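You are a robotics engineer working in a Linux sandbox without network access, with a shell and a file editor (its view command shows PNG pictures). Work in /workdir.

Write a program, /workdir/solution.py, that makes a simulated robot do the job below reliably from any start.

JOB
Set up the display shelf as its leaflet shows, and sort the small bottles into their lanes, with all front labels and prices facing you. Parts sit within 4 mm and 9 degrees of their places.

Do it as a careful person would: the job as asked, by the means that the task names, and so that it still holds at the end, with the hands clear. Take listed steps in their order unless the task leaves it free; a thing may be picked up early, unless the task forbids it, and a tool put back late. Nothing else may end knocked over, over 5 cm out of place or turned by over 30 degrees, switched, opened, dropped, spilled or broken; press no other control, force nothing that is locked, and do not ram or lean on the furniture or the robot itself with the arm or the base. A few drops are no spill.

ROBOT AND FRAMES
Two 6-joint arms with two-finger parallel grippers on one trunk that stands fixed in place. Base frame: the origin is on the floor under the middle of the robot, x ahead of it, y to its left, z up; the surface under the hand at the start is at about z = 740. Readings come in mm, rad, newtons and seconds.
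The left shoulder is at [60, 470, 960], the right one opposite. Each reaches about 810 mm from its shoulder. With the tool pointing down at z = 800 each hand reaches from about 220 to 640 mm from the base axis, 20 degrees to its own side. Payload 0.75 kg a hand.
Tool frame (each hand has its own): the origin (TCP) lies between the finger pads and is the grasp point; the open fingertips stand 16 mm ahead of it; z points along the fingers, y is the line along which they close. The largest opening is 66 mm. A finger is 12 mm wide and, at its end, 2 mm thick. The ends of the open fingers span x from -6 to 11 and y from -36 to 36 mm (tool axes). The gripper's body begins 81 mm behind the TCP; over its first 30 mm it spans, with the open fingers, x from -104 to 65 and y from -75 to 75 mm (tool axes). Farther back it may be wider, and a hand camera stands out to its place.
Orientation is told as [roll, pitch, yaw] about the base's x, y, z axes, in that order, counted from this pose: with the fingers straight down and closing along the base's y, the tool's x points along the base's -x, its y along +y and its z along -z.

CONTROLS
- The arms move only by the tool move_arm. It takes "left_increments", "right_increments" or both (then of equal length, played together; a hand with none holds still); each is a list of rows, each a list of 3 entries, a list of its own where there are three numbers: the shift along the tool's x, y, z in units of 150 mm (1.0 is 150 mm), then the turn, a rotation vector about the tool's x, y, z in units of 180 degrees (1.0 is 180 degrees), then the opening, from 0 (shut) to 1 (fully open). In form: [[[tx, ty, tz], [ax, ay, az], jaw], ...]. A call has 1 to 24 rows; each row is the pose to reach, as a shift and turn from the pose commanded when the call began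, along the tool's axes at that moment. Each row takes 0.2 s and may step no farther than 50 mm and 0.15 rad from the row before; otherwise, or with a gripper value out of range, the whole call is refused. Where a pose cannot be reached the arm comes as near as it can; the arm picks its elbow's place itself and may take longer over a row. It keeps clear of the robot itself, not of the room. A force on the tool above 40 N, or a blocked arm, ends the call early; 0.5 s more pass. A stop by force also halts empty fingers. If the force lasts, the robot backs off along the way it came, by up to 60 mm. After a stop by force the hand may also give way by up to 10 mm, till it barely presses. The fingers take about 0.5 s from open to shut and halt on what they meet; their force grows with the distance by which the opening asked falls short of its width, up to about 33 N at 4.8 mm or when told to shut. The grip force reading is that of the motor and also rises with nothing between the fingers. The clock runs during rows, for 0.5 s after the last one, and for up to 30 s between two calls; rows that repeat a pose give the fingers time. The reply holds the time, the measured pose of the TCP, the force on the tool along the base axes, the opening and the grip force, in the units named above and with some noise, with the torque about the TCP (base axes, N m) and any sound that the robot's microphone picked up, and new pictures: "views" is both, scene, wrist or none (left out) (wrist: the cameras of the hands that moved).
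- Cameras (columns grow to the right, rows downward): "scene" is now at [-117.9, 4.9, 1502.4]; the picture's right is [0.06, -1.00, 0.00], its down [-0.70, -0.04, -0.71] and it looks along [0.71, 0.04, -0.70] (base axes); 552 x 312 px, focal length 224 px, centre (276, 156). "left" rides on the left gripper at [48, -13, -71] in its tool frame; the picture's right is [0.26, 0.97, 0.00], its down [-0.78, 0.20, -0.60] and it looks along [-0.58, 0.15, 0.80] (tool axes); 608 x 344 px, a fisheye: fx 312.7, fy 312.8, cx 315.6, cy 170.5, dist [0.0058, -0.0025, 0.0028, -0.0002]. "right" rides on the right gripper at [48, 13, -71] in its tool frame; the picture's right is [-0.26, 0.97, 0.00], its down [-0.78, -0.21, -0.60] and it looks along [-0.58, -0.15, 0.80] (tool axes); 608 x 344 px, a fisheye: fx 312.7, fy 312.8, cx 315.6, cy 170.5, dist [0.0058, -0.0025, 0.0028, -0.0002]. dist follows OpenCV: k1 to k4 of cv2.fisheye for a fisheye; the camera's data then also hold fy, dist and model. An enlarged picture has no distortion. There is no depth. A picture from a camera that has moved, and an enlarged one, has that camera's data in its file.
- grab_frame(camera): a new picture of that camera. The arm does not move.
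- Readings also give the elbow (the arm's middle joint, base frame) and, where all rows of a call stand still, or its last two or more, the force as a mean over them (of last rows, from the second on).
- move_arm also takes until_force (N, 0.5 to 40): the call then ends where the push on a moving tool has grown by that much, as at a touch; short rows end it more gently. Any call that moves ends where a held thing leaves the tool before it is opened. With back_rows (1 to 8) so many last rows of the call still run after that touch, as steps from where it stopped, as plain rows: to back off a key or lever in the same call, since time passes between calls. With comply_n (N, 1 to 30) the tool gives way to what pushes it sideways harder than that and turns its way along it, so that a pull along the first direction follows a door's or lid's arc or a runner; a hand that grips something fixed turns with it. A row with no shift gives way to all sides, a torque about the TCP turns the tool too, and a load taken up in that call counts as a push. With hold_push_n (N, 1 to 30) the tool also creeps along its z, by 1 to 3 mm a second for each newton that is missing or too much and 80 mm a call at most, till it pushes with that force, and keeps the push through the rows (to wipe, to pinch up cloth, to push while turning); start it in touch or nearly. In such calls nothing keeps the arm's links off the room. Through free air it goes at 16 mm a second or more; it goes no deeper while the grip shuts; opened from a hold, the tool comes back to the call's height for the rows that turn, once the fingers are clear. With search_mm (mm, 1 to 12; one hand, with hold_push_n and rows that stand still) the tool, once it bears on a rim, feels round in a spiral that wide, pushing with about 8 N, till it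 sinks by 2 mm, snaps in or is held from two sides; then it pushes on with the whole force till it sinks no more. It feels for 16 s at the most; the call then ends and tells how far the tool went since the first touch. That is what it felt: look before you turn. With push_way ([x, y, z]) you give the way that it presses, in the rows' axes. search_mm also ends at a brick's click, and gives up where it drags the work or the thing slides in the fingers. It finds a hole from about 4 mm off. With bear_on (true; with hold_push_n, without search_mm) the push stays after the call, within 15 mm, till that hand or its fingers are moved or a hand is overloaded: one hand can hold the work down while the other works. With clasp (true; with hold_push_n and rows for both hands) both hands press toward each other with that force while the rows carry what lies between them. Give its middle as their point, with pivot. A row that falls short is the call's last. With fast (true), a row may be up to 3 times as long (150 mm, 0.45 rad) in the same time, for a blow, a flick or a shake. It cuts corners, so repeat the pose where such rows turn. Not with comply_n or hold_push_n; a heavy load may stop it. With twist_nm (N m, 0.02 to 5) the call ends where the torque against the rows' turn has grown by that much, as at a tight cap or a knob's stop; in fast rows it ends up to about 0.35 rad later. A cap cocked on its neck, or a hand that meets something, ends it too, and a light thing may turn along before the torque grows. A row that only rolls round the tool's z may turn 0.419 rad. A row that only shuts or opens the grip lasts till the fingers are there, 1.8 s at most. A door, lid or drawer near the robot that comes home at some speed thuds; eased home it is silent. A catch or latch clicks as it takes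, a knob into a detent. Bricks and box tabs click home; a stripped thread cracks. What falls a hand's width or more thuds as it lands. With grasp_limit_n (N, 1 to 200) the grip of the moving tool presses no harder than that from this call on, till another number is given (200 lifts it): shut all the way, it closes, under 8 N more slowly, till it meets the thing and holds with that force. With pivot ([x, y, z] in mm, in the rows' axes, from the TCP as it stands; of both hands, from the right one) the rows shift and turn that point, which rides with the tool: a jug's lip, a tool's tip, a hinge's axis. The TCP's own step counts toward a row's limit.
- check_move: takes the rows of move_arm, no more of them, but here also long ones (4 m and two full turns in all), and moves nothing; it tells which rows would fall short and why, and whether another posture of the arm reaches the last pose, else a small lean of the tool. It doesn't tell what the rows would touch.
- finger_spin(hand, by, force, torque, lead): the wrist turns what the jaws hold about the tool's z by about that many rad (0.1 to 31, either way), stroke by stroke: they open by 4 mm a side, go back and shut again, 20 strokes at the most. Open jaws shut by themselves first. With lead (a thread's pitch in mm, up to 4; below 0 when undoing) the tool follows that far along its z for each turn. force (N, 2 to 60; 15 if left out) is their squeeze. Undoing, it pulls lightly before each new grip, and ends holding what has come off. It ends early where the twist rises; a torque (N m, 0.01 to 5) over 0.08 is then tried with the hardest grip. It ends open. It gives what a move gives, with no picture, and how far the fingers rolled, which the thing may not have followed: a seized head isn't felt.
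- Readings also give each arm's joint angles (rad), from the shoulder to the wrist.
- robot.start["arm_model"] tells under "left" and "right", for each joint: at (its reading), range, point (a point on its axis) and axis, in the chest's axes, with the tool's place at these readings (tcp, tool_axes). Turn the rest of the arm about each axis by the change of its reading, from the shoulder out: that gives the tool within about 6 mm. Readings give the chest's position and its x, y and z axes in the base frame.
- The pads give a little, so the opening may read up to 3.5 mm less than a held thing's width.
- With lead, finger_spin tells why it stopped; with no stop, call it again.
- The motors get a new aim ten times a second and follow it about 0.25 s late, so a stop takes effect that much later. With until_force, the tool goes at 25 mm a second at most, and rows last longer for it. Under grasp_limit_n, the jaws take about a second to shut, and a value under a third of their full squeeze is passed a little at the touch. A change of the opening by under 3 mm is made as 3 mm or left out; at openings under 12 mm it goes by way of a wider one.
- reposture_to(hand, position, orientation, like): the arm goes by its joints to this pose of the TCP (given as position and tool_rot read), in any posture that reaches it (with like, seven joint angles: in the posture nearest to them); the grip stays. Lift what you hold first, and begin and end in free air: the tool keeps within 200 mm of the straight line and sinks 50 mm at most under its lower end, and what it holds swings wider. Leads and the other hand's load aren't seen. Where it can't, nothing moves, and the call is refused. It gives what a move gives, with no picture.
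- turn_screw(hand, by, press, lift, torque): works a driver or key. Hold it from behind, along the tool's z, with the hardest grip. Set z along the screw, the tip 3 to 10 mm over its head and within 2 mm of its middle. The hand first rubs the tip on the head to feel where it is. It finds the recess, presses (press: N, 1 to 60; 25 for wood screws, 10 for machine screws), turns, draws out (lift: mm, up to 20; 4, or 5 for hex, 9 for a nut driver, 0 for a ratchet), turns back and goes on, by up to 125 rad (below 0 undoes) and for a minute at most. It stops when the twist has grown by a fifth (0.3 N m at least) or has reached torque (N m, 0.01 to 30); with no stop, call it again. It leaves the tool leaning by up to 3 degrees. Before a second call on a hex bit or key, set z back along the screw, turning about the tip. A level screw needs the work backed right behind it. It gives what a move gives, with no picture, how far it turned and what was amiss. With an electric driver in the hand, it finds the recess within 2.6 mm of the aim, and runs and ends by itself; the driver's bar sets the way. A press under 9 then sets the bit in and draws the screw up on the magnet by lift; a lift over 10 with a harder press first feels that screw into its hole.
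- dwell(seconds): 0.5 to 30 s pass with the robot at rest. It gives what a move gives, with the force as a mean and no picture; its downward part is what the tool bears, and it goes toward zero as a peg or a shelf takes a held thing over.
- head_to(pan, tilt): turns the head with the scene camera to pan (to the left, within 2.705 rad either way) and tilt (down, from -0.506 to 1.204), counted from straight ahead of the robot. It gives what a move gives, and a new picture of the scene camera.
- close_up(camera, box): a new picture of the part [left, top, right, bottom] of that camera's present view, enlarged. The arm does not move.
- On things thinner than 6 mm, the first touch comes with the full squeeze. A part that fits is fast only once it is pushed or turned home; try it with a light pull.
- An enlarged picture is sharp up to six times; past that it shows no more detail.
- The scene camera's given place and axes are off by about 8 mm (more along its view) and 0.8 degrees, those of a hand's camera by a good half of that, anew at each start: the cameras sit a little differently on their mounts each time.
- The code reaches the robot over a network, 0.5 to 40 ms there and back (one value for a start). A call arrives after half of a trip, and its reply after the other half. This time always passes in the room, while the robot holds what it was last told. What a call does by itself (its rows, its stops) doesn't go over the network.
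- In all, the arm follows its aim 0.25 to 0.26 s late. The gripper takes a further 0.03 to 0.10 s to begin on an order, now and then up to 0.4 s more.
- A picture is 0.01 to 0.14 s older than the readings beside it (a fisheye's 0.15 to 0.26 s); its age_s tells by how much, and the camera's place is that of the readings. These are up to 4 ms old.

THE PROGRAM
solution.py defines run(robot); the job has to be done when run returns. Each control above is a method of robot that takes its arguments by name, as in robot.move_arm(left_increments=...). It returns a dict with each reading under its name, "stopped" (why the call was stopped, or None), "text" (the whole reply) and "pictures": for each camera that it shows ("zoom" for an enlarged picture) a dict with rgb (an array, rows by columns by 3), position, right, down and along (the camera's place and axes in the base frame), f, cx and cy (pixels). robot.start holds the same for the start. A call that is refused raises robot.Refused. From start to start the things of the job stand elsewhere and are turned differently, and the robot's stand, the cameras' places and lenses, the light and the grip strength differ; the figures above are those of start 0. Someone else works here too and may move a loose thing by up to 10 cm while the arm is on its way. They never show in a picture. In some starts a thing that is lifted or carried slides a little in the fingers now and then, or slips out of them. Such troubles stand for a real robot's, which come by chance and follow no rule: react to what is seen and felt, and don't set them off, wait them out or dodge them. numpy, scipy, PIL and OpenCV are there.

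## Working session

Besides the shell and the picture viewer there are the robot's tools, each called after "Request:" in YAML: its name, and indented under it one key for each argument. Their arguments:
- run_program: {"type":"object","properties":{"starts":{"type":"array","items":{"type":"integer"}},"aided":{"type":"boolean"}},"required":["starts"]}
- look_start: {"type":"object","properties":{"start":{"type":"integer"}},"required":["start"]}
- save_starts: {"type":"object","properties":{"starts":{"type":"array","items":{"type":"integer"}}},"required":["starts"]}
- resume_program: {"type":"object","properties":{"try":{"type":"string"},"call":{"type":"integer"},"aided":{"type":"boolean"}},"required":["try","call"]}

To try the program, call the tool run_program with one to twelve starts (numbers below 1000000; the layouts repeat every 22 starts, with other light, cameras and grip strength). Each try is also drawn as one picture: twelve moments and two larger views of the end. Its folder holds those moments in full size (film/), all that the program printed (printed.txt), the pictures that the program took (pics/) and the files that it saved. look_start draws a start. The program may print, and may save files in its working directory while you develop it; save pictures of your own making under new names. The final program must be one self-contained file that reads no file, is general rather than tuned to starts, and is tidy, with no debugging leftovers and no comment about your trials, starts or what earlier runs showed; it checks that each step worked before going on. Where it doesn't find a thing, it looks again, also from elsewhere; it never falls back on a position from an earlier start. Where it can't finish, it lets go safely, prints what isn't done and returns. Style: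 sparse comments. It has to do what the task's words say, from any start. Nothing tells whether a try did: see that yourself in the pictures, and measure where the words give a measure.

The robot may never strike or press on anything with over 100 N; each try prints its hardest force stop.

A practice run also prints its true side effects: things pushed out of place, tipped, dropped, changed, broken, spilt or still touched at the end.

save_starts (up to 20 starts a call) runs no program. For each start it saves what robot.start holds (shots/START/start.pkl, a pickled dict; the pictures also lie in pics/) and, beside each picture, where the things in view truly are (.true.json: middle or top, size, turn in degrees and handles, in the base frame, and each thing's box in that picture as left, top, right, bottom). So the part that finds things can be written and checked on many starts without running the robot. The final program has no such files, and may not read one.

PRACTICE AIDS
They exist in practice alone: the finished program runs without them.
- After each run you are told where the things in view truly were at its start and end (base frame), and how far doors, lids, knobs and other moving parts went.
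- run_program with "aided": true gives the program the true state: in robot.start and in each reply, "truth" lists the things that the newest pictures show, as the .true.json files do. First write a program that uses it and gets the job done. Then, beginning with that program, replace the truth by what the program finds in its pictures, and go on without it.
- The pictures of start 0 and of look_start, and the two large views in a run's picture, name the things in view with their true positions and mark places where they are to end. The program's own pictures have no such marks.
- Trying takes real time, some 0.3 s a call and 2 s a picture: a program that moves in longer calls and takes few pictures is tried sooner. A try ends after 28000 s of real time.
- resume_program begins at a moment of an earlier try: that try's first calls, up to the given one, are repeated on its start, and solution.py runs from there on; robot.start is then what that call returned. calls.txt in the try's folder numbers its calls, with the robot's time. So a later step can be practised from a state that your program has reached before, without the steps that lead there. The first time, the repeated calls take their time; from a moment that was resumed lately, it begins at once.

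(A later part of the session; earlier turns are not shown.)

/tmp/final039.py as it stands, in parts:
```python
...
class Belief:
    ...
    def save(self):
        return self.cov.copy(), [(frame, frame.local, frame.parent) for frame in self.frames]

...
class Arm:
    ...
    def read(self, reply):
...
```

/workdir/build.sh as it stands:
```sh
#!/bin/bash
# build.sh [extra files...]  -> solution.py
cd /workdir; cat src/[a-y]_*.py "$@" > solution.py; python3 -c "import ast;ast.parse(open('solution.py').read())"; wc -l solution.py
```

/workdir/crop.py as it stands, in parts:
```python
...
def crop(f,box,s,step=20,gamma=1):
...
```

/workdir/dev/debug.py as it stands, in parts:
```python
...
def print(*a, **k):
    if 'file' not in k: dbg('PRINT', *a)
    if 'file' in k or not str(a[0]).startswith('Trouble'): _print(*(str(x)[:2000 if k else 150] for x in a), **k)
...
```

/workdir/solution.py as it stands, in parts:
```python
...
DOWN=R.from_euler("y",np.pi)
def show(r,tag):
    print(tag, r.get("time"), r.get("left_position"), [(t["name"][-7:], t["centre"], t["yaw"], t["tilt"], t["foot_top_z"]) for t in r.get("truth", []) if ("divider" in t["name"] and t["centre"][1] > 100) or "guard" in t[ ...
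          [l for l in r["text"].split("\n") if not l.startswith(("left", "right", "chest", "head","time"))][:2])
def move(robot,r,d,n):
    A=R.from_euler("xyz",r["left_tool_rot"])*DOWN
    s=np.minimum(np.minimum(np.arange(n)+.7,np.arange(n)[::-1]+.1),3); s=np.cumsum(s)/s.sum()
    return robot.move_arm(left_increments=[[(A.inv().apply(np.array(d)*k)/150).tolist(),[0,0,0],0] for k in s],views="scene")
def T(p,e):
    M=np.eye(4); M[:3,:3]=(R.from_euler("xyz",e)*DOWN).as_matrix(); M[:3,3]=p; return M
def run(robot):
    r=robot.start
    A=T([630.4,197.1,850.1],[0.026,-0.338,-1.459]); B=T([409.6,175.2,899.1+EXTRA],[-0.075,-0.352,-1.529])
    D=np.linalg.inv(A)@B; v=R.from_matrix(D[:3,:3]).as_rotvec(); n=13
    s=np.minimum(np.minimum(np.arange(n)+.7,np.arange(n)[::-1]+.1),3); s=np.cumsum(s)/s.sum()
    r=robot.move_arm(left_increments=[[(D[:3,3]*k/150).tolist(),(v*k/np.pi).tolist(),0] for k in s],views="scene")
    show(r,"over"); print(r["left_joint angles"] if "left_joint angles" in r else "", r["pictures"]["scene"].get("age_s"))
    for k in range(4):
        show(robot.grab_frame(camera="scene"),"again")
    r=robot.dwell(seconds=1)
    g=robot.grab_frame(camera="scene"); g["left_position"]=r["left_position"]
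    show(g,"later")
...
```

```bash
cd /workdir && cat runs/043_start290/pics/218_scene.json | head -c 600; echo; cat runs/041_start290/pics/218_scene.json | head -c 600; echo; python3 - <<'EOF'
s=open('solution.py').read()
s=s[:s.index('def run')]+'''def run(robot):
    print(robot.start["text"])
    for k in range(5):
        g=robot.grab_frame(camera="scene"); show(g,g["pictures"]["scene"].get("age_s"))
    for k in range(2):
        r=robot.dwell(seconds=0.5)
        g=robot.grab_frame(camera="scene"); g["left_position"]=r["left_position"]
        show(g,g["pictures"]["scene"].get("age_s"))
'''
open('solution.py','w').write(s)
EOF
```

```text
{"position": [-120.4, 6.9, 1498.6], "right": [0.0791, -0.9969, 0.0], "down": [-0.7291, -0.0579, -0.6819], "along": [0.6798, 0.054, -0.7314], "f": 204.5, "cx": 276.0, "cy": 156.0, "age_s": 0.018}
{"position": [-120.4, 6.9, 1498.6], "right": [0.0791, -0.9969, 0.0], "down": [-0.7291, -0.0579, -0.6819], "along": [0.6798, 0.054, -0.7314], "f": 204.5, "cx": 276.0, "cy": 156.0, "age_s": 0.016}
```

Request:
resume_program:
  try: "039_start290"
  call: 188
  aided: true

```text
start 290: the program ran to its end; ended at 240 s after 9 calls; force stops 0; side effects: shelf guard is still touched; picture: runs/046_start290/film.png
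truly, at the start (base frame, mm): lane divider middle [359.0, 380.0, 775.0], turned -93.0 degrees; lane divider middle [393.0, 378.0, 775.0], turned -93.0 degrees; lane divider middle [427.0, 377.0, 775.0], turned -93.0 degrees; front guard middle [642.0, 86.0, 768.0], turned -84.0 degrees; toilet cleaner ticket middle [386.0, -265.0, 771.0], turned -75.0 degrees; bathroom cleaner ticket middle [315.0, -185.0, 771.0], turned -75.0 degrees; bleach ticket middle [340.0, -278.0, 771.0], turned -75.0 degrees; floor cleaner ticket middle [361.0, -173.0, 771.0], turned -75.0 degrees; small bleach bottle middle [537.0, 521.0, 837.0], turned 49.0 degrees; small toilet cleaner bottle middle [535.0, 435.0, 829.0], turned -83.0 degrees; small floor cleaner bottle middle [534.0, 345.0, 829.0], turned 81.0 degrees; small bathroom cleaner bottle middle [615.0, 520.0, 829.0], turned -105.0 degrees; small toilet cleaner bottle middle [614.0, 431.0, 829.0], turned 104.0 degrees; small bleach bottle middle [612.0, 344.0, 837.0], turned -161.0 degrees; small bathroom cleaner bottle middle [540.0, -191.0, 829.0], turned 98.0 degrees; small floor cleaner bottle middle [543.0, -279.0, 829.0], turned -98.0 degrees
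truly, at the end (base frame, mm): lane divider middle [496.0, -13.0, 783.0], turned 0.0 degrees; lane divider middle [492.0, 180.0, 783.0], turned -152.0 degrees; lane divider middle [494.0, 65.0, 783.0], turned -180.0 degrees; front guard middle [408.0, 59.0, 887.0], turned -90.0 degrees; toilet cleaner ticket middle [386.0, -265.0, 771.0], turned -75.0 degrees; bathroom cleaner ticket middle [315.0, -185.0, 771.0], turned -75.0 degrees; bleach ticket middle [340.0, -278.0, 771.0], turned -75.0 degrees; floor cleaner ticket middle [361.0, -173.0, 771.0], turned -75.0 degrees; small bleach bottle middle [537.0, 521.0, 837.0], turned 49.0 degrees; small toilet cleaner bottle middle [535.0, 435.0, 829.0], turned -83.0 degrees; small floor cleaner bottle middle [534.0, 345.0, 829.0], turned 81.0 degrees; small bathroom cleaner bottle middle [615.0, 520.0, 829.0], turned -105.0 degrees; small toilet cleaner bottle middle [614.0, 431.0, 829.0], turned 104.0 degrees; small bleach bottle middle [612.0, 344.0, 837.0], turned -161.0 degrees; small bathroom cleaner bottle middle [540.0, -191.0, 829.0], turned 98.0 degrees; small floor cleaner bottle middle [543.0, -279.0, 829.0], turned -98.0 degrees
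time: 237.7
left_position: [409.7, 174.8, 899.5]
left_tool_rot: [-0.078, -0.358, -1.531]
left_force: [8.6, -5.0, -3.2]
left_ft_torque: [0.14, 0.11, -0.04]
left_grip_width: 3.2
left_finger_force: 24.6
left_joint angles: [0.555, 0.351, 0.0, 1.688, 0.403, 1.004, -1.192]
left_elbow: [194.8, 385.9, 1221.0]
right_position: [256.6, -539.4, 1084.3]
right_tool_rot: [-0.002, 0.049, -0.012]
right_force: [-0.6, -1.1, 0.2]
right_ft_torque: [-0.01, 0.03, -0.02]
right_grip_width: 65.9
right_finger_force: 0.1
right_joint angles: [-0.323, -0.464, 0.0, 1.937, -0.017, 1.714, -0.312]
right_elbow: [-17.1, -444.2, 1254.8]
left joints allow a turn about the tool's z of: [1.745, -4.189]
chest position: [-0.0, -0.1, 959.9]
chest axes: [[1.0, 0.0, 0.0], [0.0, 1.0, 0.0], [0.0, 0.0, 1.0]]
head pan, tilt: [0.079, 0.82]
0.039 None None [('divider', [492.0, 180.0, 783.0], -152.0, 0, [756.0, 811.0]), ('t guard', [408.0, 59.0, 887.0], -90.0, 2, [861.0, 913.0])] ['taken']
0.026 None None [('divider', [492.0, 180.0, 783.0], -152.0, 0, [756.0, 811.0]), ('t guard', [408.0, 59.0, 887.0], -90.0, 2, [861.0, 913.0])] ['taken']
0.036 None None [('divider', [492.0, 180.0, 783.0], -152.0, 0, [756.0, 811.0]), ('t guard', [408.0, 59.0, 887.0], -90.0, 2, [861.0, 913.0])] ['taken']
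0.036 None None [('divider', [492.0, 180.0, 783.0], -152.0, 0, [756.0, 811.0]), ('t guard', [408.0, 59.0, 887.0], -90.0, 2, [861.0, 913.0])] ['taken']
0.046 None None [('divider', [492.0, 180.0, 783.0], -152.0, 0, [756.0, 811.0]), ('t guard', [408.0, 59.0, 887.0], -90.0, 2, [861.0, 913.0])] ['taken']
0.034 None [409.6, 174.9, 899.6] [('divider', [492.0, 180.0, 783.0], -152.0, 0, [756.0, 811.0]), ('t guard', [408.0, 59.0, 887.0], -90.0, 2, [861.0, 913.0])] ['taken']
0.045 None [409.5, 174.9, 899.7] [('divider', [492.0, 180.0, 783.0], -152.0, 0, [756.0, 811.0]), ('t guard', [408.0, 59.0, 887.0], -90.0, 2, [862.0, 913.0])] ['taken']
```

```bash
cd /workdir && python3 - <<'EOF'
s=open('solution.py').read()
s=s[:s.index('def run')]+'''def T(p,e):
    M=np.eye(4); M[:3,:3]=(R.from_euler("xyz",e)*DOWN).as_matrix(); M[:3,3]=p; return M
def run(robot):
    A=T([630.4,197.1,850.1],[0.026,-0.338,-1.459]); B=T([409.6,175.2,899.1-24],[-0.075,-0.352,-1.529])
    D=np.linalg.inv(A)@B; v=R.from_matrix(D[:3,:3]).as_rotvec(); n=13
    s=np.minimum(np.minimum(np.arange(n)+.7,np.arange(n)[::-1]+.1),3); s=np.cumsum(s)/s.sum()
    r=robot.move_arm(left_increments=[[(D[:3,3]*k/150).tolist(),(v*k/np.pi).tolist(),0] for k in s])
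    r=robot.dwell(seconds=1)
    g=robot.grab_frame(camera="scene"); g["left_position"]=r["left_position"]
    show(g,"later")
'''
open('solution.py','w').write(s)
EOF
```

```text
(no output)
```

Request:
resume_program:
  try: "039_start290"
  call: 187
  aided: true

```text
start 290: the program ran to its end; ended at 239 s after 3 calls; force stops 0; side effects: shelf guard is still touched; picture: runs/047_start290/film.png
truly, at the start (base frame, mm): lane divider middle [359.0, 380.0, 775.0], turned -93.0 degrees; lane divider middle [393.0, 378.0, 775.0], turned -93.0 degrees; lane divider middle [427.0, 377.0, 775.0], turned -93.0 degrees; front guard middle [642.0, 86.0, 768.0], turned -84.0 degrees; toilet cleaner ticket middle [386.0, -265.0, 771.0], turned -75.0 degrees; bathroom cleaner ticket middle [315.0, -185.0, 771.0], turned -75.0 degrees; bleach ticket middle [340.0, -278.0, 771.0], turned -75.0 degrees; floor cleaner ticket middle [361.0, -173.0, 771.0], turned -75.0 degrees; small bleach bottle middle [537.0, 521.0, 837.0], turned 49.0 degrees; small toilet cleaner bottle middle [535.0, 435.0, 829.0], turned -83.0 degrees; small floor cleaner bottle middle [534.0, 345.0, 829.0], turned 81.0 degrees; small bathroom cleaner bottle middle [615.0, 520.0, 829.0], turned -105.0 degrees; small toilet cleaner bottle middle [614.0, 431.0, 829.0], turned 104.0 degrees; small bleach bottle middle [612.0, 344.0, 837.0], turned -161.0 degrees; small bathroom cleaner bottle middle [540.0, -191.0, 829.0], turned 98.0 degrees; small floor cleaner bottle middle [543.0, -279.0, 829.0], turned -98.0 degrees
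truly, at the end (base frame, mm): lane divider middle [496.0, -13.0, 783.0], turned 0.0 degrees; lane divider middle [492.0, 179.0, 780.0], turned -158.0 degrees; lane divider middle [494.0, 65.0, 783.0], turned -180.0 degrees; front guard middle [408.0, 60.0, 865.0], turned -90.0 degrees; toilet cleaner ticket middle [386.0, -265.0, 771.0], turned -75.0 degrees; bathroom cleaner ticket middle [315.0, -185.0, 771.0], turned -75.0 degrees; bleach ticket middle [340.0, -278.0, 771.0], turned -75.0 degrees; floor cleaner ticket middle [361.0, -173.0, 771.0], turned -75.0 degrees; small bleach bottle middle [537.0, 521.0, 837.0], turned 49.0 degrees; small toilet cleaner bottle middle [535.0, 435.0, 829.0], turned -83.0 degrees; small floor cleaner bottle middle [534.0, 345.0, 829.0], turned 81.0 degrees; small bathroom cleaner bottle middle [615.0, 520.0, 829.0], turned -105.0 degrees; small toilet cleaner bottle middle [614.0, 431.0, 829.0], turned 104.0 degrees; small bleach bottle middle [612.0, 344.0, 837.0], turned -161.0 degrees; small bathroom cleaner bottle middle [540.0, -191.0, 829.0], turned 98.0 degrees; small floor cleaner bottle middle [543.0, -279.0, 829.0], turned -98.0 degrees
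later None [409.9, 176.0, 881.5] [('divider', [492.0, 179.0, 780.0], -158.0, 74, [761.0, 799.0]), ('t guard', [408.0, 60.0, 865.0], -90.0, 1, [844.0, 886.0])] ['taken']
```

```bash
cd /workdir && grep -o '"age_s": [0-9.]*' runs/04[0-7]_start290/pics/*scene.json | head -30; python3 - <<'EOF'
from PIL import Image
import glob
fs=sorted(glob.glob('/workdir/runs/047_start290/film/*.png'))
fs=[fs[i] for i in (1,2,4,5,7,11)]
M=Image.new('RGB',(1500,660))
for k,f in enumerate(fs):
    print(f); im=Image.open(f).convert('RGB'); w,h=im.size
    M.paste(im.crop((int(w*.35),int(h*.33),int(w*.65),int(h*.68))).resize((500,330),Image.LANCZOS),(500*(k%3),330*(k//3)))
M.save('/workdir/m.png')
EOF
```

```text
runs/040_start290/pics/214_scene.json:"age_s": 0.047
runs/041_start290/pics/218_scene.json:"age_s": 0.016
runs/042_start290/pics/219_scene.json:"age_s": 0.016
runs/043_start290/pics/217_scene.json:"age_s": 0.036
runs/043_start290/pics/218_scene.json:"age_s": 0.018
runs/043_start290/pics/220_scene.json:"age_s": 0.032
runs/044_start290/pics/217_scene.json:"age_s": 0.016
runs/044_start290/pics/219_scene.json:"age_s": 0.028
runs/044_start290/pics/220_scene.json:"age_s": 0.017
runs/044_start290/pics/222_scene.json:"age_s": 0.029
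runs/044_start290/pics/223_scene.json:"age_s": 0.041
runs/044_start290/pics/225_scene.json:"age_s": 0.044
runs/044_start290/pics/226_scene.json:"age_s": 0.022
runs/044_start290/pics/228_scene.json:"age_s": 0.045
runs/044_start290/pics/229_scene.json:"age_s": 0.033
runs/044_start290/pics/231_scene.json:"age_s": 0.036
runs/044_start290/pics/232_scene.json:"age_s": 0.048
runs/044_start290/pics/234_scene.json:"age_s": 0.027
runs/044_start290/pics/235_scene.json:"age_s": 0.016
runs/044_start290/pics/237_scene.json:"age_s": 0.028
runs/044_start290/pics/238_scene.json:"age_s": 0.017
runs/044_start290/pics/240_scene.json:"age_s": 0.039
runs/045_start290/pics/217_scene.json:"age_s": 0.029
runs/045_start290/pics/218_scene.json:"age_s": 0.039
runs/045_start290/pics/219_scene.json:"age_s": 0.039
runs/045_start290/pics/220_scene.json:"age_s": 0.015
runs/045_start290/pics/221_scene.json:"age_s": 0.025
runs/045_start290/pics/223_scene.json:"age_s": 0.048
runs/046_start290/pics/218_scene.json:"age_s": 0.039
runs/046_start290/pics/219_scene.json:"age_s": 0.026
/workdir/runs/047_start290/film/01_232s.png
/workdir/runs/047_start290/film/02_232s.png
/workdir/runs/047_start290/film/04_239s.png
/workdir/runs/047_start290/film/05_239s.png
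/workdir/runs/047_start290/film/07_239s.png
/workdir/runs/047_start290/film/11_239s.png
```

View /workdir/m.png

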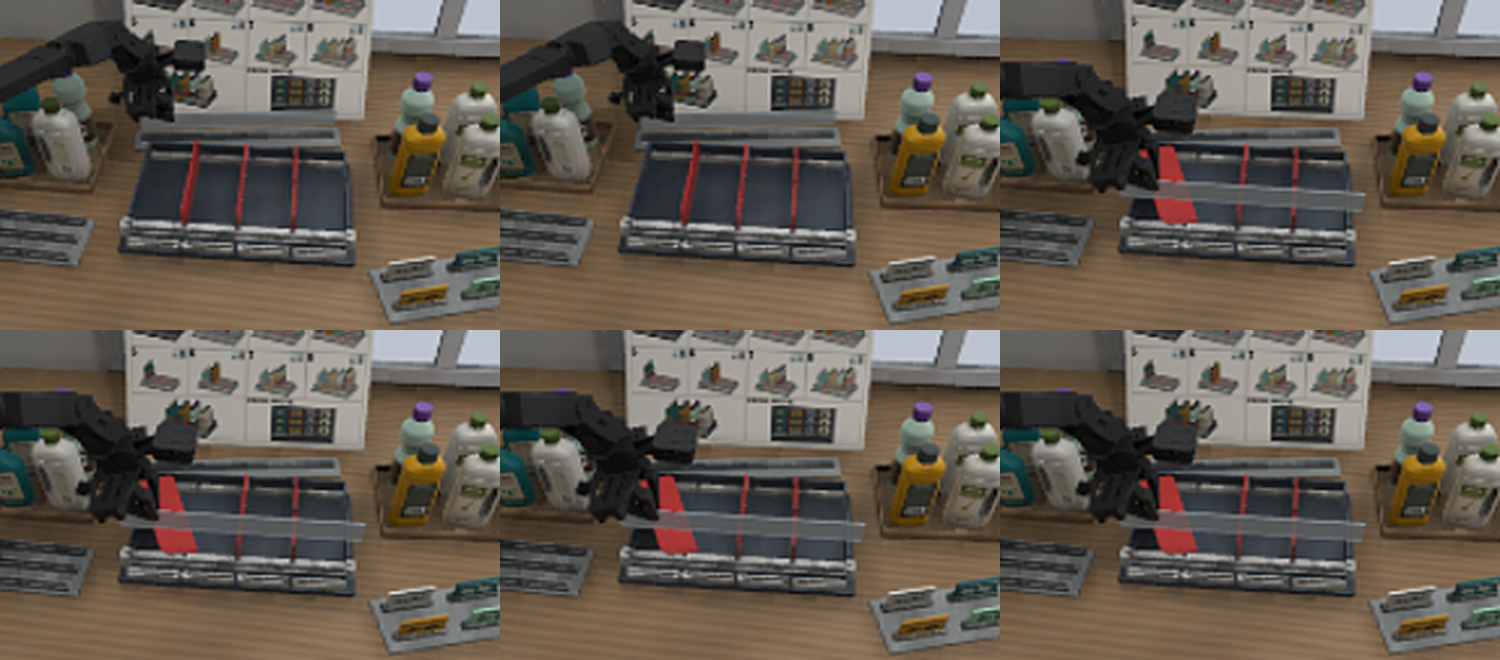

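```bash
cd /workdir && python3 - <<'EOF'
s=open('solution.py').read()
s=s[:s.index('def run')]+'''def run(robot):
    r=robot.start
    for k in range(7):
        r=move(robot,r,np.array((-221,-22,0))/8+(0,0,12*(k==0)),4)
        robot.dwell(seconds=1)
        g=robot.grab_frame(camera="scene"); g["left_position"]=r["left_position"]
        show(g,k)
'''
open('solution.py','w').write(s)
EOF
```

```text
(no output)
```

Request:
resume_program:
  try: "039_start290"
  call: 187
  aided: true

```text
start 290: the program ran to its end; ended at 254 s after 21 calls; force stops 0; side effects: shelf guard is still touched; picture: runs/048_start290/film.png
truly, at the start (base frame, mm): lane divider middle [359.0, 380.0, 775.0], turned -93.0 degrees; lane divider middle [393.0, 378.0, 775.0], turned -93.0 degrees; lane divider middle [427.0, 377.0, 775.0], turned -93.0 degrees; front guard middle [642.0, 86.0, 768.0], turned -84.0 degrees; toilet cleaner ticket middle [386.0, -265.0, 771.0], turned -75.0 degrees; bathroom cleaner ticket middle [315.0, -185.0, 771.0], turned -75.0 degrees; bleach ticket middle [340.0, -278.0, 771.0], turned -75.0 degrees; floor cleaner ticket middle [361.0, -173.0, 771.0], turned -75.0 degrees; small bleach bottle middle [537.0, 521.0, 837.0], turned 49.0 degrees; small toilet cleaner bottle middle [535.0, 435.0, 829.0], turned -83.0 degrees; small floor cleaner bottle middle [534.0, 345.0, 829.0], turned 81.0 degrees; small bathroom cleaner bottle middle [615.0, 520.0, 829.0], turned -105.0 degrees; small toilet cleaner bottle middle [614.0, 431.0, 829.0], turned 104.0 degrees; small bleach bottle middle [612.0, 344.0, 837.0], turned -161.0 degrees; small bathroom cleaner bottle middle [540.0, -191.0, 829.0], turned 98.0 degrees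; small floor cleaner bottle middle [543.0, -279.0, 829.0], turned -98.0 degrees
truly, at the end (base frame, mm): lane divider middle [496.0, -13.0, 783.0], turned 0.0 degrees; lane divider middle [494.0, 143.0, 783.0], turned -180.0 degrees; lane divider middle [494.0, 65.0, 783.0], turned -180.0 degrees; front guard middle [448.0, 65.0, 854.0], turned -85.0 degrees; toilet cleaner ticket middle [386.0, -265.0, 771.0], turned -75.0 degrees; bathroom cleaner ticket middle [315.0, -185.0, 771.0], turned -75.0 degrees; bleach ticket middle [340.0, -278.0, 771.0], turned -75.0 degrees; floor cleaner ticket middle [361.0, -173.0, 771.0], turned -75.0 degrees; small bleach bottle middle [537.0, 521.0, 837.0], turned 49.0 degrees; small toilet cleaner bottle middle [535.0, 435.0, 829.0], turned -83.0 degrees; small floor cleaner bottle middle [534.0, 345.0, 829.0], turned 81.0 degrees; small bathroom cleaner bottle middle [615.0, 520.0, 829.0], turned -105.0 degrees; small toilet cleaner bottle middle [614.0, 431.0, 829.0], turned 104.0 degrees; small bleach bottle middle [612.0, 344.0, 837.0], turned -161.0 degrees; small bathroom cleaner bottle middle [540.0, -191.0, 829.0], turned 98.0 degrees; small floor cleaner bottle middle [543.0, -279.0, 829.0], turned -98.0 degrees
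0 None [597.1, 196.5, 858.1] [('divider', [494.0, 143.0, 783.0], -180.0, 0, [756.0, 811.0]), ('t guard', [610.0, 83.0, 845.0], -84.0, 5, [823.0, 867.0])] ['taken']
1 None [574.3, 192.6, 864.8] [('divider', [494.0, 143.0, 783.0], -180.0, 0, [756.0, 811.0]), ('t guard', [586.0, 80.0, 850.0], -84.0, 6, [829.0, 871.0])] ['taken']
2 None [547.1, 190.0, 865.2] [('divider', [494.0, 143.0, 783.0], -180.0, 0, [756.0, 811.0]), ('t guard', [558.0, 77.0, 850.0], -84.0, 6, [829.0, 871.0])] ['taken']
3 None [519.9, 186.9, 866.3] [('divider', [494.0, 143.0, 783.0], -180.0, 0, [756.0, 811.0]), ('t guard', [531.0, 74.0, 851.0], -84.0, 6, [830.0, 872.0])] ['taken']
4 None [492.8, 183.0, 866.8] [('divider', [494.0, 143.0, 783.0], -180.0, 0, [756.0, 811.0]), ('t guard', [503.0, 70.0, 852.0], -85.0, 6, [831.0, 873.0])] ['taken']
5 None [465.3, 180.9, 868.5] [('divider', [494.0, 143.0, 783.0], -180.0, 0, [756.0, 811.0]), ('t guard', [476.0, 68.0, 854.0], -85.0, 6, [833.0, 874.0])] ['taken']
6 None [437.5, 178.1, 868.8] [('divider', [494.0, 143.0, 783.0], -180.0, 0, [756.0, 811.0]), ('t guard', [448.0, 65.0, 854.0], -85.0, 6, [834.0, 875.0])] ['taken']
```

```bash
cd /workdir && cp final039.py solution.py; ls runs | sed 's/_start.*//' | uniq -c | tr '\n' ' ' | tr -s ' '; echo; for f in runs/*/printed.txt runs/*/log.txt; do grep -H -o -E "(not where it was|did not stay[a-z ]*|fingers missed the [a-z ]*|slipped out and[a-z ]*)" $f 2>/dev/null; done | sort | uniq -c | awk '{$1=$1};1' | cut -c1-120 | head -50; ls runs/*/log.txt | wc -l
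```

```text
 1 003 1 004 1 005 3 006 1 007 1 008 1 009 2 010 2 011 8 012 2 013 4 014 6 015 6 016 6 017 6 018 6 019 1 020 1 021 6 022 6 023 2 024 4 025 4 026 4 027 4 028 4 029 6 030 6 031 6 032 1 033 1 034 4 035 4 036 4 037 6 038 6 039 1 040 1 041 1 042 1 043 1 044 1 045 1 046 1 047 1 048 
8 runs/019_start165/log.txt:fingers missed the front guard
3 runs/019_start168/log.txt:not where it was
3 runs/023_start223/log.txt:not where it was
1 runs/025_start5/log.txt:not where it was
1 runs/027_start10/log.txt:did not stay where it was put
1 runs/028_start1/log.txt:not where it was
2 runs/029_start5/log.txt:not where it was
1 runs/029_start8/log.txt:not where it was
107
```

```bash
cd /workdir && cat src/c_vision.py; sed -n 1,276p src/a_geom.py | grep -n -E "^(def|class) |^    def " 
```

```text
# ---------------------------------------------------------------- fitting models to pictures

def log_colour(rgb):
    return np.log(rgb + np.float32(14))


class Shot:
    """An enlarged picture, and the frame of the camera that took it."""

    def __init__(self, picture, camera):
        self.rgb = np.asarray(picture["rgb"], np.float32)
        self.f, self.centre = picture["f"], np.array([picture["cx"], picture["cy"]]) - 0.5
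        self.size = np.array(self.rgb.shape[1::-1])
        self.camera, self.smooth = camera, cv2.GaussianBlur(self.rgb, (0, 0), 0.7)

    def pixels(self, points):
        return points[..., :2] / np.maximum(points[..., 2:], 1.0) * self.f + self.centre

    def inside(self, pixels, margin=3):
        return ((pixels > margin) & (pixels < self.size - 1 - margin)).all(-1)

    def colours(self, pixels, image=None):
        image, flat = self.rgb if image is None else image, np.float32(pixels).reshape(1, -1, 2)
        found = [cv2.remap(image, flat[:, first:first + 30000], None, cv2.INTER_LINEAR, borderMode=cv2.BORDER_REPLICATE)
                 for first in range(0, flat.shape[1], 30000)]
        return np.hstack(found).reshape(*pixels.shape[:-1], 3)

    def cast(self, pixels, bodies):
        """What the models show at these pixels: depth, colour (nan if unknown) and the body's index."""
        eye = self.camera.T
        rays = np.c_[(pixels - self.centre) / self.f, np.ones(len(pixels))]
        depth = (TABLE_Z - 3 - eye[2, 3]) / np.minimum(rays @ eye[2, :3], -0.01)
        on_table = (np.abs(apply(eye, rays * depth[:, None])[:, :2] - (470, 60)) < (310, 540)).all(1)
        colour = np.where(on_table[:, None], np.array(WOOD, float), np.nan)
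        owner = np.full(len(pixels), -1)
        u, v = pixels.T
        for index, (shape, T) in enumerate(bodies):
            seen = inv(eye) @ T
            boxes = apply(seen, shape.boxes)
            flat = self.pixels(boxes)
            low, high = flat.min(1), flat.max(1)
            near = boxes[..., 2].min(1) < 1
            low[near], high[near] = -1e5, 1e5
            shown = np.flatnonzero((boxes[..., 2].max(1) > 1) & (high > 0).all(1) & (low < self.size).all(1))
            origin = inv(seen)[:3, 3]
            for k in shown:
                at = np.flatnonzero((u > low[k, 0]) & (u < high[k, 0]) & (v > low[k, 1]) & (v < high[k, 1]))
                if not len(at):
                    continue
                normals, offsets, paint = shape.solids[k]
                slope = rays[at] @ (seen[:3, :3] @ normals.T) + 1e-12
                reach = (offsets - normals @ origin) / slope
                entries = np.where(slope < 0, reach, -1e9)
                entry = entries.max(1)
                hit = (entry < np.where(slope > 0, reach, 1e9).min(1)) & (entry > 12) & (entry < depth[at])
                at = at[hit]
                depth[at], owner[at] = entry[hit], index
                colour[at] = np.nan if paint is None else paint
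                if shape.patches:
                    colour[at] = shape.printed(origin + rays[at] @ seen[:3, :3] * depth[at, None], paint)
                rise = (normals @ T[2, :3])[entries[hit].argmax(1)]
                colour[at] *= (0.64 + np.maximum(0.36 * rise, 0.2 * rise))[:, None]
        return depth, colour, owner

    def surface(self, bodies):
        """Points of the first body, in its own axes, that show clear of its outline, and their log colours."""
        shape, T = bodies[0]
        seen = inv(self.camera.T) @ T
        box = self.pixels(apply(seen, shape.corners)).clip(0, self.size - 1)
        step, scale = np.ptp(box, axis=0).max() / 120 + 0.01, self.f / norm(seen[:3, 3])
        grid = np.stack(np.meshgrid(*(np.arange(a, b + step, step) for a, b in zip(box.min(0), box.max(0)))), -1)
        depth, _, owner = (a.reshape(*grid.shape[:2], -1) for a in self.cast(grid.reshape(-1, 2), bodies))
        shown = distance_transform_edt(np.pad(owner[..., 0] == 0, 1))[1:-1, 1:-1] * step > 2 * scale
        points = apply(inv(seen), np.dstack([(grid - self.centre) / self.f * depth, depth]))
        colours = self.colours(grid, cv2.GaussianBlur(self.rgb, (0, 0), max(0.6 * scale, 0.5)))
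        return points[shown], log_colour(colours[shown])


class Outline:
    """Points on the visible edges of some bodies, with the change of colour expected across each."""

    def __init__(self, shot, targets, bodies, gap=5.0, most=900):
        self.shot, self.bodies, parts = shot, bodies, []
        self.shades = np.unique(np.float32([-1, 1]) * min(shape.shading for shape, _ in targets))[:, None, None]
        for index, (shape, T) in enumerate(targets):
            seen = inv(shot.camera.T) @ T
            ends, faces = apply(seen, shape.edges[:, :2]), shape.edges[:, 2:] @ seen[:3, :3].T
            facing = (faces * ends.mean(1, keepdims=True)).sum(2) < 0
            ends = ends[((facing[:, 0] != facing[:, 1]) | (shape.creases & facing[:, 0])) & (ends[..., 2].max(1) > 15)]
            length = np.minimum(norm(np.diff(shot.pixels(ends), axis=1)[:, 0], axis=1), 900)
            count = np.where(length > 2 * gap, 2 * (length / 2 / gap) ** 0.7, length / gap)
            count = np.diff(np.floor(np.r_[0, np.cumsum(count)])).astype(int)
            edge = np.repeat(np.arange(len(ends)), count)
            share = (np.arange(len(edge)) - (np.cumsum(count) - count)[edge] + 0.7) / (count[edge] + 0.4)
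            along = ends[edge, 1] - ends[edge, 0]
            parts.append(np.c_[ends[edge, 0] + along * share[:, None], unit(along), np.full(len(edge), index)])
        rows = np.vstack(parts)
        rows = rows[(rows[:, 2] > 15) & shot.inside(shot.pixels(rows[:, :3]))]
        rows = rows[np.random.default_rng(0).permutation(len(rows))[:3 * most]]
        self.points, self.target = rows[:, :3], rows[:, 6].astype(int)
        self.pixels = shot.pixels(self.points)
        self.normals = unit(shot.pixels(self.points + rows[:, 3:6]) - self.pixels) @ [[0, 1], [-1, 0]]
        self.change, nearest = self.expected(0.8, slice(None))
        depth = self.points[:, 2]
        keep = np.flatnonzero((norm(self.change, axis=1) > 0.22) & (nearest > depth - 5 - 6 * depth / shot.f))[:most]
        for field in ("points", "target", "pixels", "normals", "change"):
            setattr(self, field, getattr(self, field)[keep])

    def expected(self, width, some):
        pixels, sides = np.tile(self.pixels[some], (2, 1)), np.vstack([self.normals[some], -self.normals[some]])
        depth, colour, _ = self.shot.cast(pixels + sides * width, self.bodies)
        unknown = np.isnan(colour[:, 0])
        if unknown.any():
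            colour[unknown] = self.shot.colours((pixels + sides * (width + 8))[unknown], self.shot.smooth)
        tone = log_colour(colour).reshape(2, -1, 3)
        return (tone[0] - tone[1]) * ~unknown.reshape(2, -1, 1).all(0), depth.reshape(2, -1).min(0)

    def motion(self, twists):
        """The points' shifts in the camera's axes for each direction of the state."""
        own = twists[self.target]
        return own[:, :3] + np.cross(own[:, 3:], self.points[:, :, None], axis=1)

    def across(self, motion):
        """The same, as pixels across the edges."""
        rays = self.points[:, :2] / self.points[:, 2:]
        flat = (motion[:, :2] - rays[:, :, None] * motion[:, 2:]) * (self.shot.f / self.points[:, 2, None, None])
        return (flat * self.normals[:, :, None]).sum(1)

    def search(self, motion):
        """Coarse-to-fine random search of the prior; gives some good, distinct states."""
        rng, some = np.random.default_rng(1), slice(0, 260)
        across = self.across(motion)
        power = across.T @ across / len(across)
        width = np.clip(np.sqrt(np.trace(power)) / 2.5, 1.5, 20)
        states = rng.normal(size=(2500 if width > 3 else 600, len(power))) * 1.2
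        states[0] = 0
        tone = log_colour(self.shot.rgb)
        points, motion = self.points[some].astype(np.float32), motion[some].astype(np.float32)
        while True:
            image = cv2.GaussianBlur(tone, (0, 0), width * 0.5)
            change = self.expected(width, some)[0] if width > 1.5 else self.change[some]
            gauge = (change / (norm(change, axis=1, keepdims=True) ** 2 + 0.1)).astype(np.float32)
            side = self.normals[some] * width
            scatter = np.linalg.cholesky(inv(2 * np.eye(len(power)) + power / (0.6 * width) ** 2))
            for scale in (1.0, 0.6, 0.6):
                shifts = (states.astype(np.float32) @ motion.reshape(-1, len(power)).T).reshape(len(states), -1, 3)
                pixels = self.shot.pixels(points + shifts)
                step = self.shot.colours(pixels + side, image) - self.shot.colours(pixels - side, image)
                match = np.tanh(2 * np.einsum("knc,nc->kn", step, gauge)).sum(1)
                score = match / max((norm(change, axis=1) > 0.2).sum(), 30) - 0.003 * (states ** 2).sum(1)
                best = distinct(states[np.argsort(-score)[:200]], power, 0.5 * width, 24)
                parents = best[(len(best) * rng.random(500) ** 2).astype(int)]
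                states = np.vstack([best, parents + scale * rng.normal(size=parents.shape) @ scatter.T])
            if width <= 1.5:
                return distinct(best, power, 1.5, 4)
            width = max(width / 2, 1.5)

    def measure(self, pixels, reach):
        """The offset across each edge, from these pixels to the picture's edge, and how clear that is."""
        steps = np.arange(-reach - 2, reach + 2.01, 0.5)
        strip = self.shot.colours(pixels[:, None] + self.normals[:, None] * steps[:, None], self.shot.smooth)
        changes = self.change + self.shades
        lines = (strip * (unit(changes) / (strip.mean(1) + 14))[:, :, None]).sum(3)
        slope = (lines[..., 4:] - lines[..., :-4]).max(0)
        left, mid, right = slope[:, :-2], slope[:, 1:-1], slope[:, 2:]
        clarity = np.clip((mid - 0.025) / (0.22 * norm(changes, axis=2).min(0).clip(0.22, 1.5)[:, None]), 0, None)
        merit = np.where((mid >= left) & (mid > right), clarity / (1 + clarity), 0)
        merit *= np.exp(-0.5 * (steps[3:-3] / reach) ** 2)
        at = np.arange(len(pixels)), merit.argmax(1)
        fine = 0.25 * (right[at] - left[at]) / np.maximum(2 * mid[at] - left[at] - right[at], 1e-6)
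        weight = np.minimum(clarity[at], 1) * (merit[at] > 0.15) * self.shot.inside(pixels)
        return steps[3:-3][at[1]] + np.clip(fine, -0.25, 0.25), weight

    def refine(self, motion, state, prior, slack, reaches):
        """Robust least squares from a state; gives it, its information and each point's agreement."""
        across = self.across(motion)
        noise = np.hypot(0.35, slack[self.target] * self.shot.f / self.points[:, 2])
        worth = np.minimum(40 / np.bincount(self.target)[self.target], 0.35) / noise ** 2
        for reach in reaches:
            offset, weight = self.measure(self.shot.pixels(self.points + motion @ state), reach)
            aim = offset + across @ state
            for tolerance in (reach, reach / 2, reach / 4):
                agree = weight / (1 + ((aim - across @ state) / np.maximum(tolerance, 2 * noise)) ** 2) ** 2
                weighted = across.T * agree * worth
                information = np.eye(len(state)) + weighted @ across
                state = np.linalg.solve(information, weighted @ aim + prior)
        return state, information, weight * np.exp(-0.5 * ((aim - across @ state) / (0.6 + 1.5 * noise)) ** 2)


def distinct(states, power, gap, most):
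    spots = states @ np.linalg.cholesky(power + 1e-9 * np.eye(len(power)))
    free, chosen = np.ones(len(states), bool), []
    while free.any() and len(chosen) < most:
        chosen.append(free.argmax())
        free &= norm(spots - spots[chosen[-1]], axis=1) > gap
    return states[chosen]


def fit(shot, things, bodies, least):
    """Fits things to a picture and, if that share of their edges agrees, takes it into the estimate.

    bodies() lists all that may show. Gives the share that agrees, less a toll for a surprising fit,
    or None if too little is in view.
    """
    belief, camera = shot.camera.belief, shot.camera
    scale = np.array([1, 1, 1, 200, 200, 200])[:, None]
    rows = np.array([adjoint(inv(camera.T)) @ (thing.jacobian() - camera.jacobian()) for thing in things])
    basis = belief.basis(np.vstack(rows * scale))
    twists, slack = rows @ basis, np.array([thing.shape.slack for thing in things])
    before = [frame.local for frame in belief.frames]
    total, share = np.zeros(basis.shape[1]), None
    for lap in range(3):
        outline = Outline(shot, [(thing.shape, thing.T) for thing in things], bodies())
        if len(outline.points) < 14 or not len(total):
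            share = None
            break
        motion = outline.motion(twists)
        starts = [0 * total] + ([] if lap else list(outline.search(motion)))
        tries = [outline.refine(motion, start, -total, slack, (3, 2) if lap else (4, 2.5)) for start in starts]
        step, information, agree = max(tries, key=lambda t: t[2].mean() - 0.003 * ((t[0] + total) ** 2).sum())
        belief.shift(basis @ step)
        total, share = total + step, agree.mean()
        if lap and np.abs(outline.across(motion) @ step).mean() < 0.5:
            break
    if share is not None and share >= least:
        belief.cov -= basis @ (np.eye(len(total)) - inv(information)) @ basis.T
    else:
        for frame, local in zip(belief.frames, before):
            frame.local = local
    return share and share - np.clip(0.003 * (total @ total - len(total)), 0, 0.15)


def unshaded(values, points, level=0.0):
    """Values at points of a surface, less their mean and their smooth trend; level keeps some of the mean."""
    trends = np.c_[np.ones(len(points)), (points - points.mean(0)) / 20]
    return values - values @ trends @ inv(trends.T @ trends + len(points) * np.diag([level, 0.1, 0.1, 0.1])) @ trends.T


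def colour_misfit(shape, points, tone):
    low = points[:, 2] < 118
    if low.sum() < 30:
        return 0.3
    misses = tone[low] - log_colour(shape.printed(points[low], shape.lofts[0][1]))
    misses += (unshaded(misses.mean(1), points[low], 0.03) - misses.mean(1))[:, None]
    return np.log1p((misses ** 2).mean(1) / 0.1).mean()


def label_odds(shape, points, tone, turns):
    """How likely each further turn of a round bottle is, by the lettering round it."""
    band = (points[:, 2] > shape.patches[0][2] + 2.5) & (points[:, 2] < shape.patches[0][3] - 3)
    points, cells = points[band], len(np.unique(points[band] // 5, axis=0))
    if cells < 15:
        return np.ones(len(turns))
    seen = unshaded(tone[band].mean(1), points)
    wanted = [log_colour(shape.printed(apply(about("z", -turn), points), BLACK)).mean(1) for turn in turns]
    wanted = unshaded(np.array(wanted), points)
    gain = np.clip(wanted @ seen / ((wanted ** 2).sum(1) + 1e-9), 0.6, 1.4)
    misfits = ((seen - gain[:, None] * wanted) ** 2).mean(1) + 0.002
    return (misfits.min() / misfits) ** (cells / 6)
24:class Trouble(Exception):
30:def pose(x=0.0, y=0.0, z=0.0, turn=(0.0, 0.0, 0.0)):
37:def about(axis, angle):
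41:def twist(d):
45:def turn_of(T):
49:def yaw_of(T):
53:def apply(T, points):
57:def unit(v):
61:def adjoint(T):
68:def between(A, B, shares):
75:def lean_of(T):
79:def upright(T):
83:def apart(A, B):
91:class Belief:
94:    def __init__(self):
98:    def add(self, frame, sigma):
105:    def save(self):
108:    def restore(self, saved):
113:    def shift(self, step):
117:    def basis(self, rows):
124:    def observe(self, rows, misses, sigma):
132:def spread(x, y, z, roll, pitch, yaw):
137:class Frame:
140:    def __init__(self, belief, local, sigma, parent=None, shape=None, name=""):
145:    def T(self):
148:    def jacobian(self):
153:    def nudge(self, step):
156:    def loosen(self, sigma, centre=np.eye(4)):
160:    def reset(self, local, sigma, parent=None):
165:    def spin(self, angle):
171:    def rows_against(self, other):
175:    def pin(self, other, local, sigma):
183:class Shape:
191:    def __init__(self, *lofts, labels=(), lettering=(), slack=0.15, shading=0.0):
223:    def skin(self):
235:    def border(self, first, last, low, high):
243:    def printed(self, points, ground):
250:    def distance(self, points):
256:def rect(x0, x1, y0, y1, z):
260:def block(x0, x1, y0, y1, z0, z1, colour=None, bevel=None):
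269:def moved(lofts, x, y, z=0.0):
273:def paired(axis, *lofts):
```

```bash
cd /workdir; cmp solution.py final039.py && echo same; grep -h "not where it was\|did not stay" runs/019_start168/log.txt runs/023_start223/log.txt runs/025_start5/log.txt runs/027_start10/log.txt runs/028_start1/log.txt runs/029_start5/log.txt runs/029_start8/log.txt; echo; grep -h "REVIEW" runs/0{16,17,18,22,23,30,31}*/log.txt | grep None | cut -c1-170 | awk '{n=gsub(/None/,"N"); print}' | grep -E "N [0-9]" | head -20; sed -n 1,255p src/a_geom.py
```

```text
same
[566 712] PRINT Trouble: the toilet cleaner is not where it was.
[600 763] PRINT Trouble: the toilet cleaner is not where it was.
[689 895] PRINT Trouble: the toilet cleaner is not where it was.
[562 710] PRINT Trouble: the toilet cleaner is not where it was.
[688 906] PRINT Trouble: the toilet cleaner is not where it was.
[781 1041] PRINT Trouble: the toilet cleaner is not where it was.
[138 219] PRINT Trouble: the toilet cleaner is not where it was.
[204 285] PRINT Trouble: the toilet cleaner did not stay where it was put.
[385 510] PRINT Trouble: the bathroom cleaner is not where it was.
[378 515] PRINT Trouble: the bathroom cleaner is not where it was.
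[452 636] PRINT Trouble: the bathroom cleaner is not where it was.
[368 511] PRINT Trouble: the bathroom cleaner is not where it was.

"""Sets up the display shelf: dividers, front guard, price tickets, then the bottles lane by lane.

Solid models of all things are fitted to the edges in enlarged pictures. The fits feed one joint
estimate of the things, the cameras and the arms' errors, on which every move is planned and checked.
Units are mm and rad; poses are 4 x 4 matrices.
"""
import functools
import itertools
import time
from dataclasses import dataclass

import cv2
import numpy as np
from scipy.ndimage import distance_transform_edt
from scipy.optimize import linear_sum_assignment
from scipy.spatial.transform import Rotation

DEG = np.pi / 180
TABLE_Z = 740.0
inv = np.linalg.inv
norm = np.linalg.norm


class Trouble(Exception):
    """A step did not work."""


# ---------------------------------------------------------------- poses

def pose(x=0.0, y=0.0, z=0.0, turn=(0.0, 0.0, 0.0)):
    T = np.eye(4)
    T[:3, :3] = cv2.Rodrigues(np.array(turn, float))[0]
    T[:3, 3] = x, y, z
    return T


def about(axis, angle):
    return pose(turn=np.eye(3)["xyz".index(axis)] * angle)


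def twist(d):
    return pose(*d[:3], turn=d[3:])


def turn_of(T):
    return Rotation.from_matrix(T[..., :3, :3]).as_rotvec()


def yaw_of(T):
    return np.arctan2(T[..., 1, 0] - T[..., 0, 1], T[..., 0, 0] + T[..., 1, 1])


def apply(T, points):
    return np.asarray(points) @ T[:3, :3].T + T[:3, 3]


def unit(v):
    return v / np.maximum(norm(v, axis=-1, keepdims=True), 1e-9)


def adjoint(T):
    A = np.zeros((6, 6))
    A[:3, :3] = A[3:, 3:] = T[:3, :3]
    A[:3, 3:] = np.cross(T[:3, 3], T[:3, :3], axis=0)
    return A


def between(A, B, shares):
    poses, shares = np.tile(A, (len(shares), 1, 1)), np.c_[shares]
    poses[:, :3, :3] = A[:3, :3] @ Rotation.from_rotvec(shares * turn_of(inv(A) @ B)).as_matrix()
    poses[:, :3, 3] += shares * (B - A)[..., :3, 3]
    return poses


def lean_of(T):
    return np.arccos(np.clip(T[2, 2], -1, 1))


def upright(T):
    return pose(*T[:3, 3], turn=unit(np.cross(T[:3, 2], (0, 0, 1))) * lean_of(T)) @ pose(*-T[:3, 3]) @ T


def apart(A, B):
    """The distance and the angle between poses."""
    cosine = ((A[..., :3, :3] * B[..., :3, :3]).sum((-1, -2)) - 1) / 2
    return norm(A[..., :3, 3] - B[..., :3, 3], axis=-1), np.arccos(np.clip(cosine, -1, 1))


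# ---------------------------------------------------------------- joint estimate

class Belief:
    """An error-state Kalman filter over a tree of frames."""

    def __init__(self):
        self.cov = np.zeros((0, 0))
        self.frames = []

    def add(self, frame, sigma):
        first = len(self.cov)
        self.cov = np.pad(self.cov, (0, len(sigma)))
        self.cov[first:, first:] = np.diag(np.square(sigma))
        self.frames.append(frame)
        return slice(first, len(self.cov))

    def save(self):
        return self.cov.copy(), [(frame, frame.local, frame.parent) for frame in self.frames]

    def restore(self, saved):
        self.cov, self.frames = saved[0].copy(), [frame for frame, _, _ in saved[1]]
        for frame, local, parent in saved[1]:
            frame.local, frame.parent = local, parent

    def shift(self, step):
        for frame in self.frames:
            frame.nudge(step[frame.span])

    def basis(self, rows):
        """The state's directions, of unit prior variance, that these rows can tell apart."""
        cross = self.cov @ rows.T
        values, vectors = np.linalg.eigh(rows @ cross)
        keep = values > 1e-6
        return cross @ vectors[:, keep] / np.sqrt(values[keep])

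    def observe(self, rows, misses, sigma):
        cross = self.cov @ rows.T
        gain = cross @ inv(rows @ cross + np.diag(np.square(sigma)))
        self.cov -= gain @ cross.T
        self.cov = (self.cov + self.cov.T) / 2
        self.shift(gain @ misses)


def spread(x, y, z, roll, pitch, yaw):
    """Standard deviations of a pose, from mm and degrees."""
    return np.array([x, y, z, roll * DEG, pitch * DEG, yaw * DEG])


class Frame:
    """An uncertain pose, relative to a parent frame or to the room."""

    def __init__(self, belief, local, sigma, parent=None, shape=None, name=""):
        self.belief, self.local, self.parent, self.shape, self.name = belief, local, parent, shape, name
        self.span = belief.add(self, sigma)

    @property
    def T(self):
        return self.local if self.parent is None else self.parent.T @ self.local

    def jacobian(self):
        J = np.zeros((6, len(self.belief.cov))) if self.parent is None else self.parent.jacobian()
        J[:, self.span] += adjoint(self.T)
        return J

    def nudge(self, step):
        self.local = self.local @ twist(step)

    def loosen(self, sigma, centre=np.eye(4)):
        A = adjoint(centre)
        self.belief.cov[self.span, self.span] += A @ np.diag(np.square(sigma)) @ A.T

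    def reset(self, local, sigma, parent=None):
        self.local, self.parent = local, parent
        self.belief.cov[self.span] = self.belief.cov[:, self.span] = 0
        self.loosen(sigma)

    def spin(self, angle):
        A, cov = adjoint(about("z", -angle)), self.belief.cov
        self.local = self.local @ about("z", angle)
        cov[self.span] = A @ cov[self.span]
        cov[:, self.span] = cov[:, self.span] @ A.T

    def rows_against(self, other):
        """How this frame's pose, relative to another and in its own axes, follows from the state."""
        return adjoint(inv(self.T)) @ (self.jacobian() - (0 if other is None else other.jacobian()))

    def pin(self, other, local, sigma):
        """Takes in that this frame stands at a pose relative to another, as a slot or a floor makes it."""
        miss = inv(self.T) @ (local if other is None else other.T @ local)
        self.belief.observe(self.rows_against(other), np.r_[miss[:3, 3], turn_of(miss)], sigma)


# ---------------------------------------------------------------- solids

class Shape:
    """Convex solids and their edges, lofted through stacks of polygons: (rings, colour) pairs.

    A loft without a colour is a rough one: it only hides what lies behind it. Labels have crisp edges and
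    lettering has none; both are (from, to: degrees round from the front, low, high, colour). Slack is how
    far the real edges may be off, and shading how far the log brightness of its faces may.
    """

    def __init__(self, *lofts, labels=(), lettering=(), slack=0.15, shading=0.0):
        self.lofts, self.solids, self.patches = lofts, [], [*labels, *lettering]
        self.slack, self.shading = slack, shading
        edges, painted, boxes = [], [], []
        for rings, colour in lofts:
            rings = np.array(rings, float)
            ahead, mid = np.roll(rings, -1, 1), rings.mean(1)
            lid = unit(np.cross(rings - mid[:, None], ahead - mid[:, None]).sum(1))
            sense = np.sign(lid[0] @ (mid[-1] - mid[0]))
            lid *= sense
            side = sense * unit(np.cross(ahead[1:] - rings[:-1], rings[1:] - ahead[:-1]))
            for k, normals in enumerate(side):
                corners = rings[k:k + 2].reshape(-1, 3)
                normals = np.vstack([normals, -lid[k], lid[k + 1]])
                self.solids.append((normals, (corners @ normals.T).max(0), colour))
                boxes.append(list(itertools.product(*zip(corners.min(0), corners.max(0)))))
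            ends = np.ones_like(side[:1])
            faces = np.vstack([-lid[0] * ends, side, lid[-1] * ends])
            edges.append(np.vstack([np.stack([rings, ahead, faces[:-1], faces[1:]], 2),
                                    np.stack([rings[:-1], rings[1:], side, np.roll(side, 1, 1)], 2)]).reshape(-1, 4, 3))
            painted += [colour is not None] * len(edges[-1])
        edges = np.vstack(edges)
        self.boxes = np.array(boxes)
        self.low, self.high = self.boxes.min((0, 1)), self.boxes.max((0, 1))
        self.corners = np.array(list(itertools.product(*zip(self.low, self.high))))
        most = max(len(offsets) for _, offsets, _ in self.solids)
        self.planes = np.stack([np.resize(np.c_[solid[:2]], (most, 4)) for solid in self.solids], 1)
        self.edges = np.vstack([edges[painted]] + [self.border(*label[:4]) for label in labels])
        self.creases = (self.edges[:, 2] * self.edges[:, 3]).sum(1) < 0.6
        self.creases[sum(painted):] = True

    def skin(self):
        """Points all over the surface."""
        points = []
        for rings, colour in self.lofts:
            rings, gap = np.array(rings, float), 14 if colour is None else 8
            rings = np.vstack([0 * rings[:1] + rings[0].mean(0), rings, 0 * rings[:1] + rings[-1].mean(0)])
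            for lower, upper in zip(rings, rings[1:]):
                band = np.linspace(lower, upper, int(norm(upper - lower, axis=1).max() / gap) + 2).transpose(1, 0, 2)
                points += [np.linspace(a, b, int(norm(b - a, axis=1).max() / gap) + 1, endpoint=False).reshape(-1, 3)
                           for a, b in zip(band, np.roll(band, -1, 0))]
        return np.unique(np.vstack(points).round(), axis=0)

    def border(self, first, last, low, high):
        bearings = np.linspace(first, last, (last - first) // 15 + 2) * DEG
        out = np.c_[-np.cos(bearings), -np.sin(bearings), 0 * bearings]
        out, hubs = np.vstack([out, out[::-1]]), np.repeat([(0, 0, low), (0, 0, high)], len(out), 0)
        probes = hubs + np.arange(0.1, 40, 0.2)[:, None, None] * out
        points = hubs + out * 0.2 * (self.distance(probes.reshape(-1, 3)) < 0).reshape(-1, len(out), 1).sum(0)
        return np.stack([points, np.roll(points, -1, 0), out, out], 1)

    def printed(self, points, ground):
        """The colours at points of the surface."""
        colours, bearing = np.tile(np.float32(ground), (len(points), 1)), np.arctan2(-points[:, 1], -points[:, 0]) / DEG
        for first, last, low, high, ink in self.patches:
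            colours[((bearing - first) % 360 < last - first) & (points[:, 2] > low) & (points[:, 2] < high)] = ink
        return colours

    def distance(self, points):
        """How far the points are from the surface, at the least."""
        planes = self.planes.astype(np.float32)
        return (planes[..., :3] @ points.T.astype(np.float32) - planes[..., 3:]).max(0).min(0)
```

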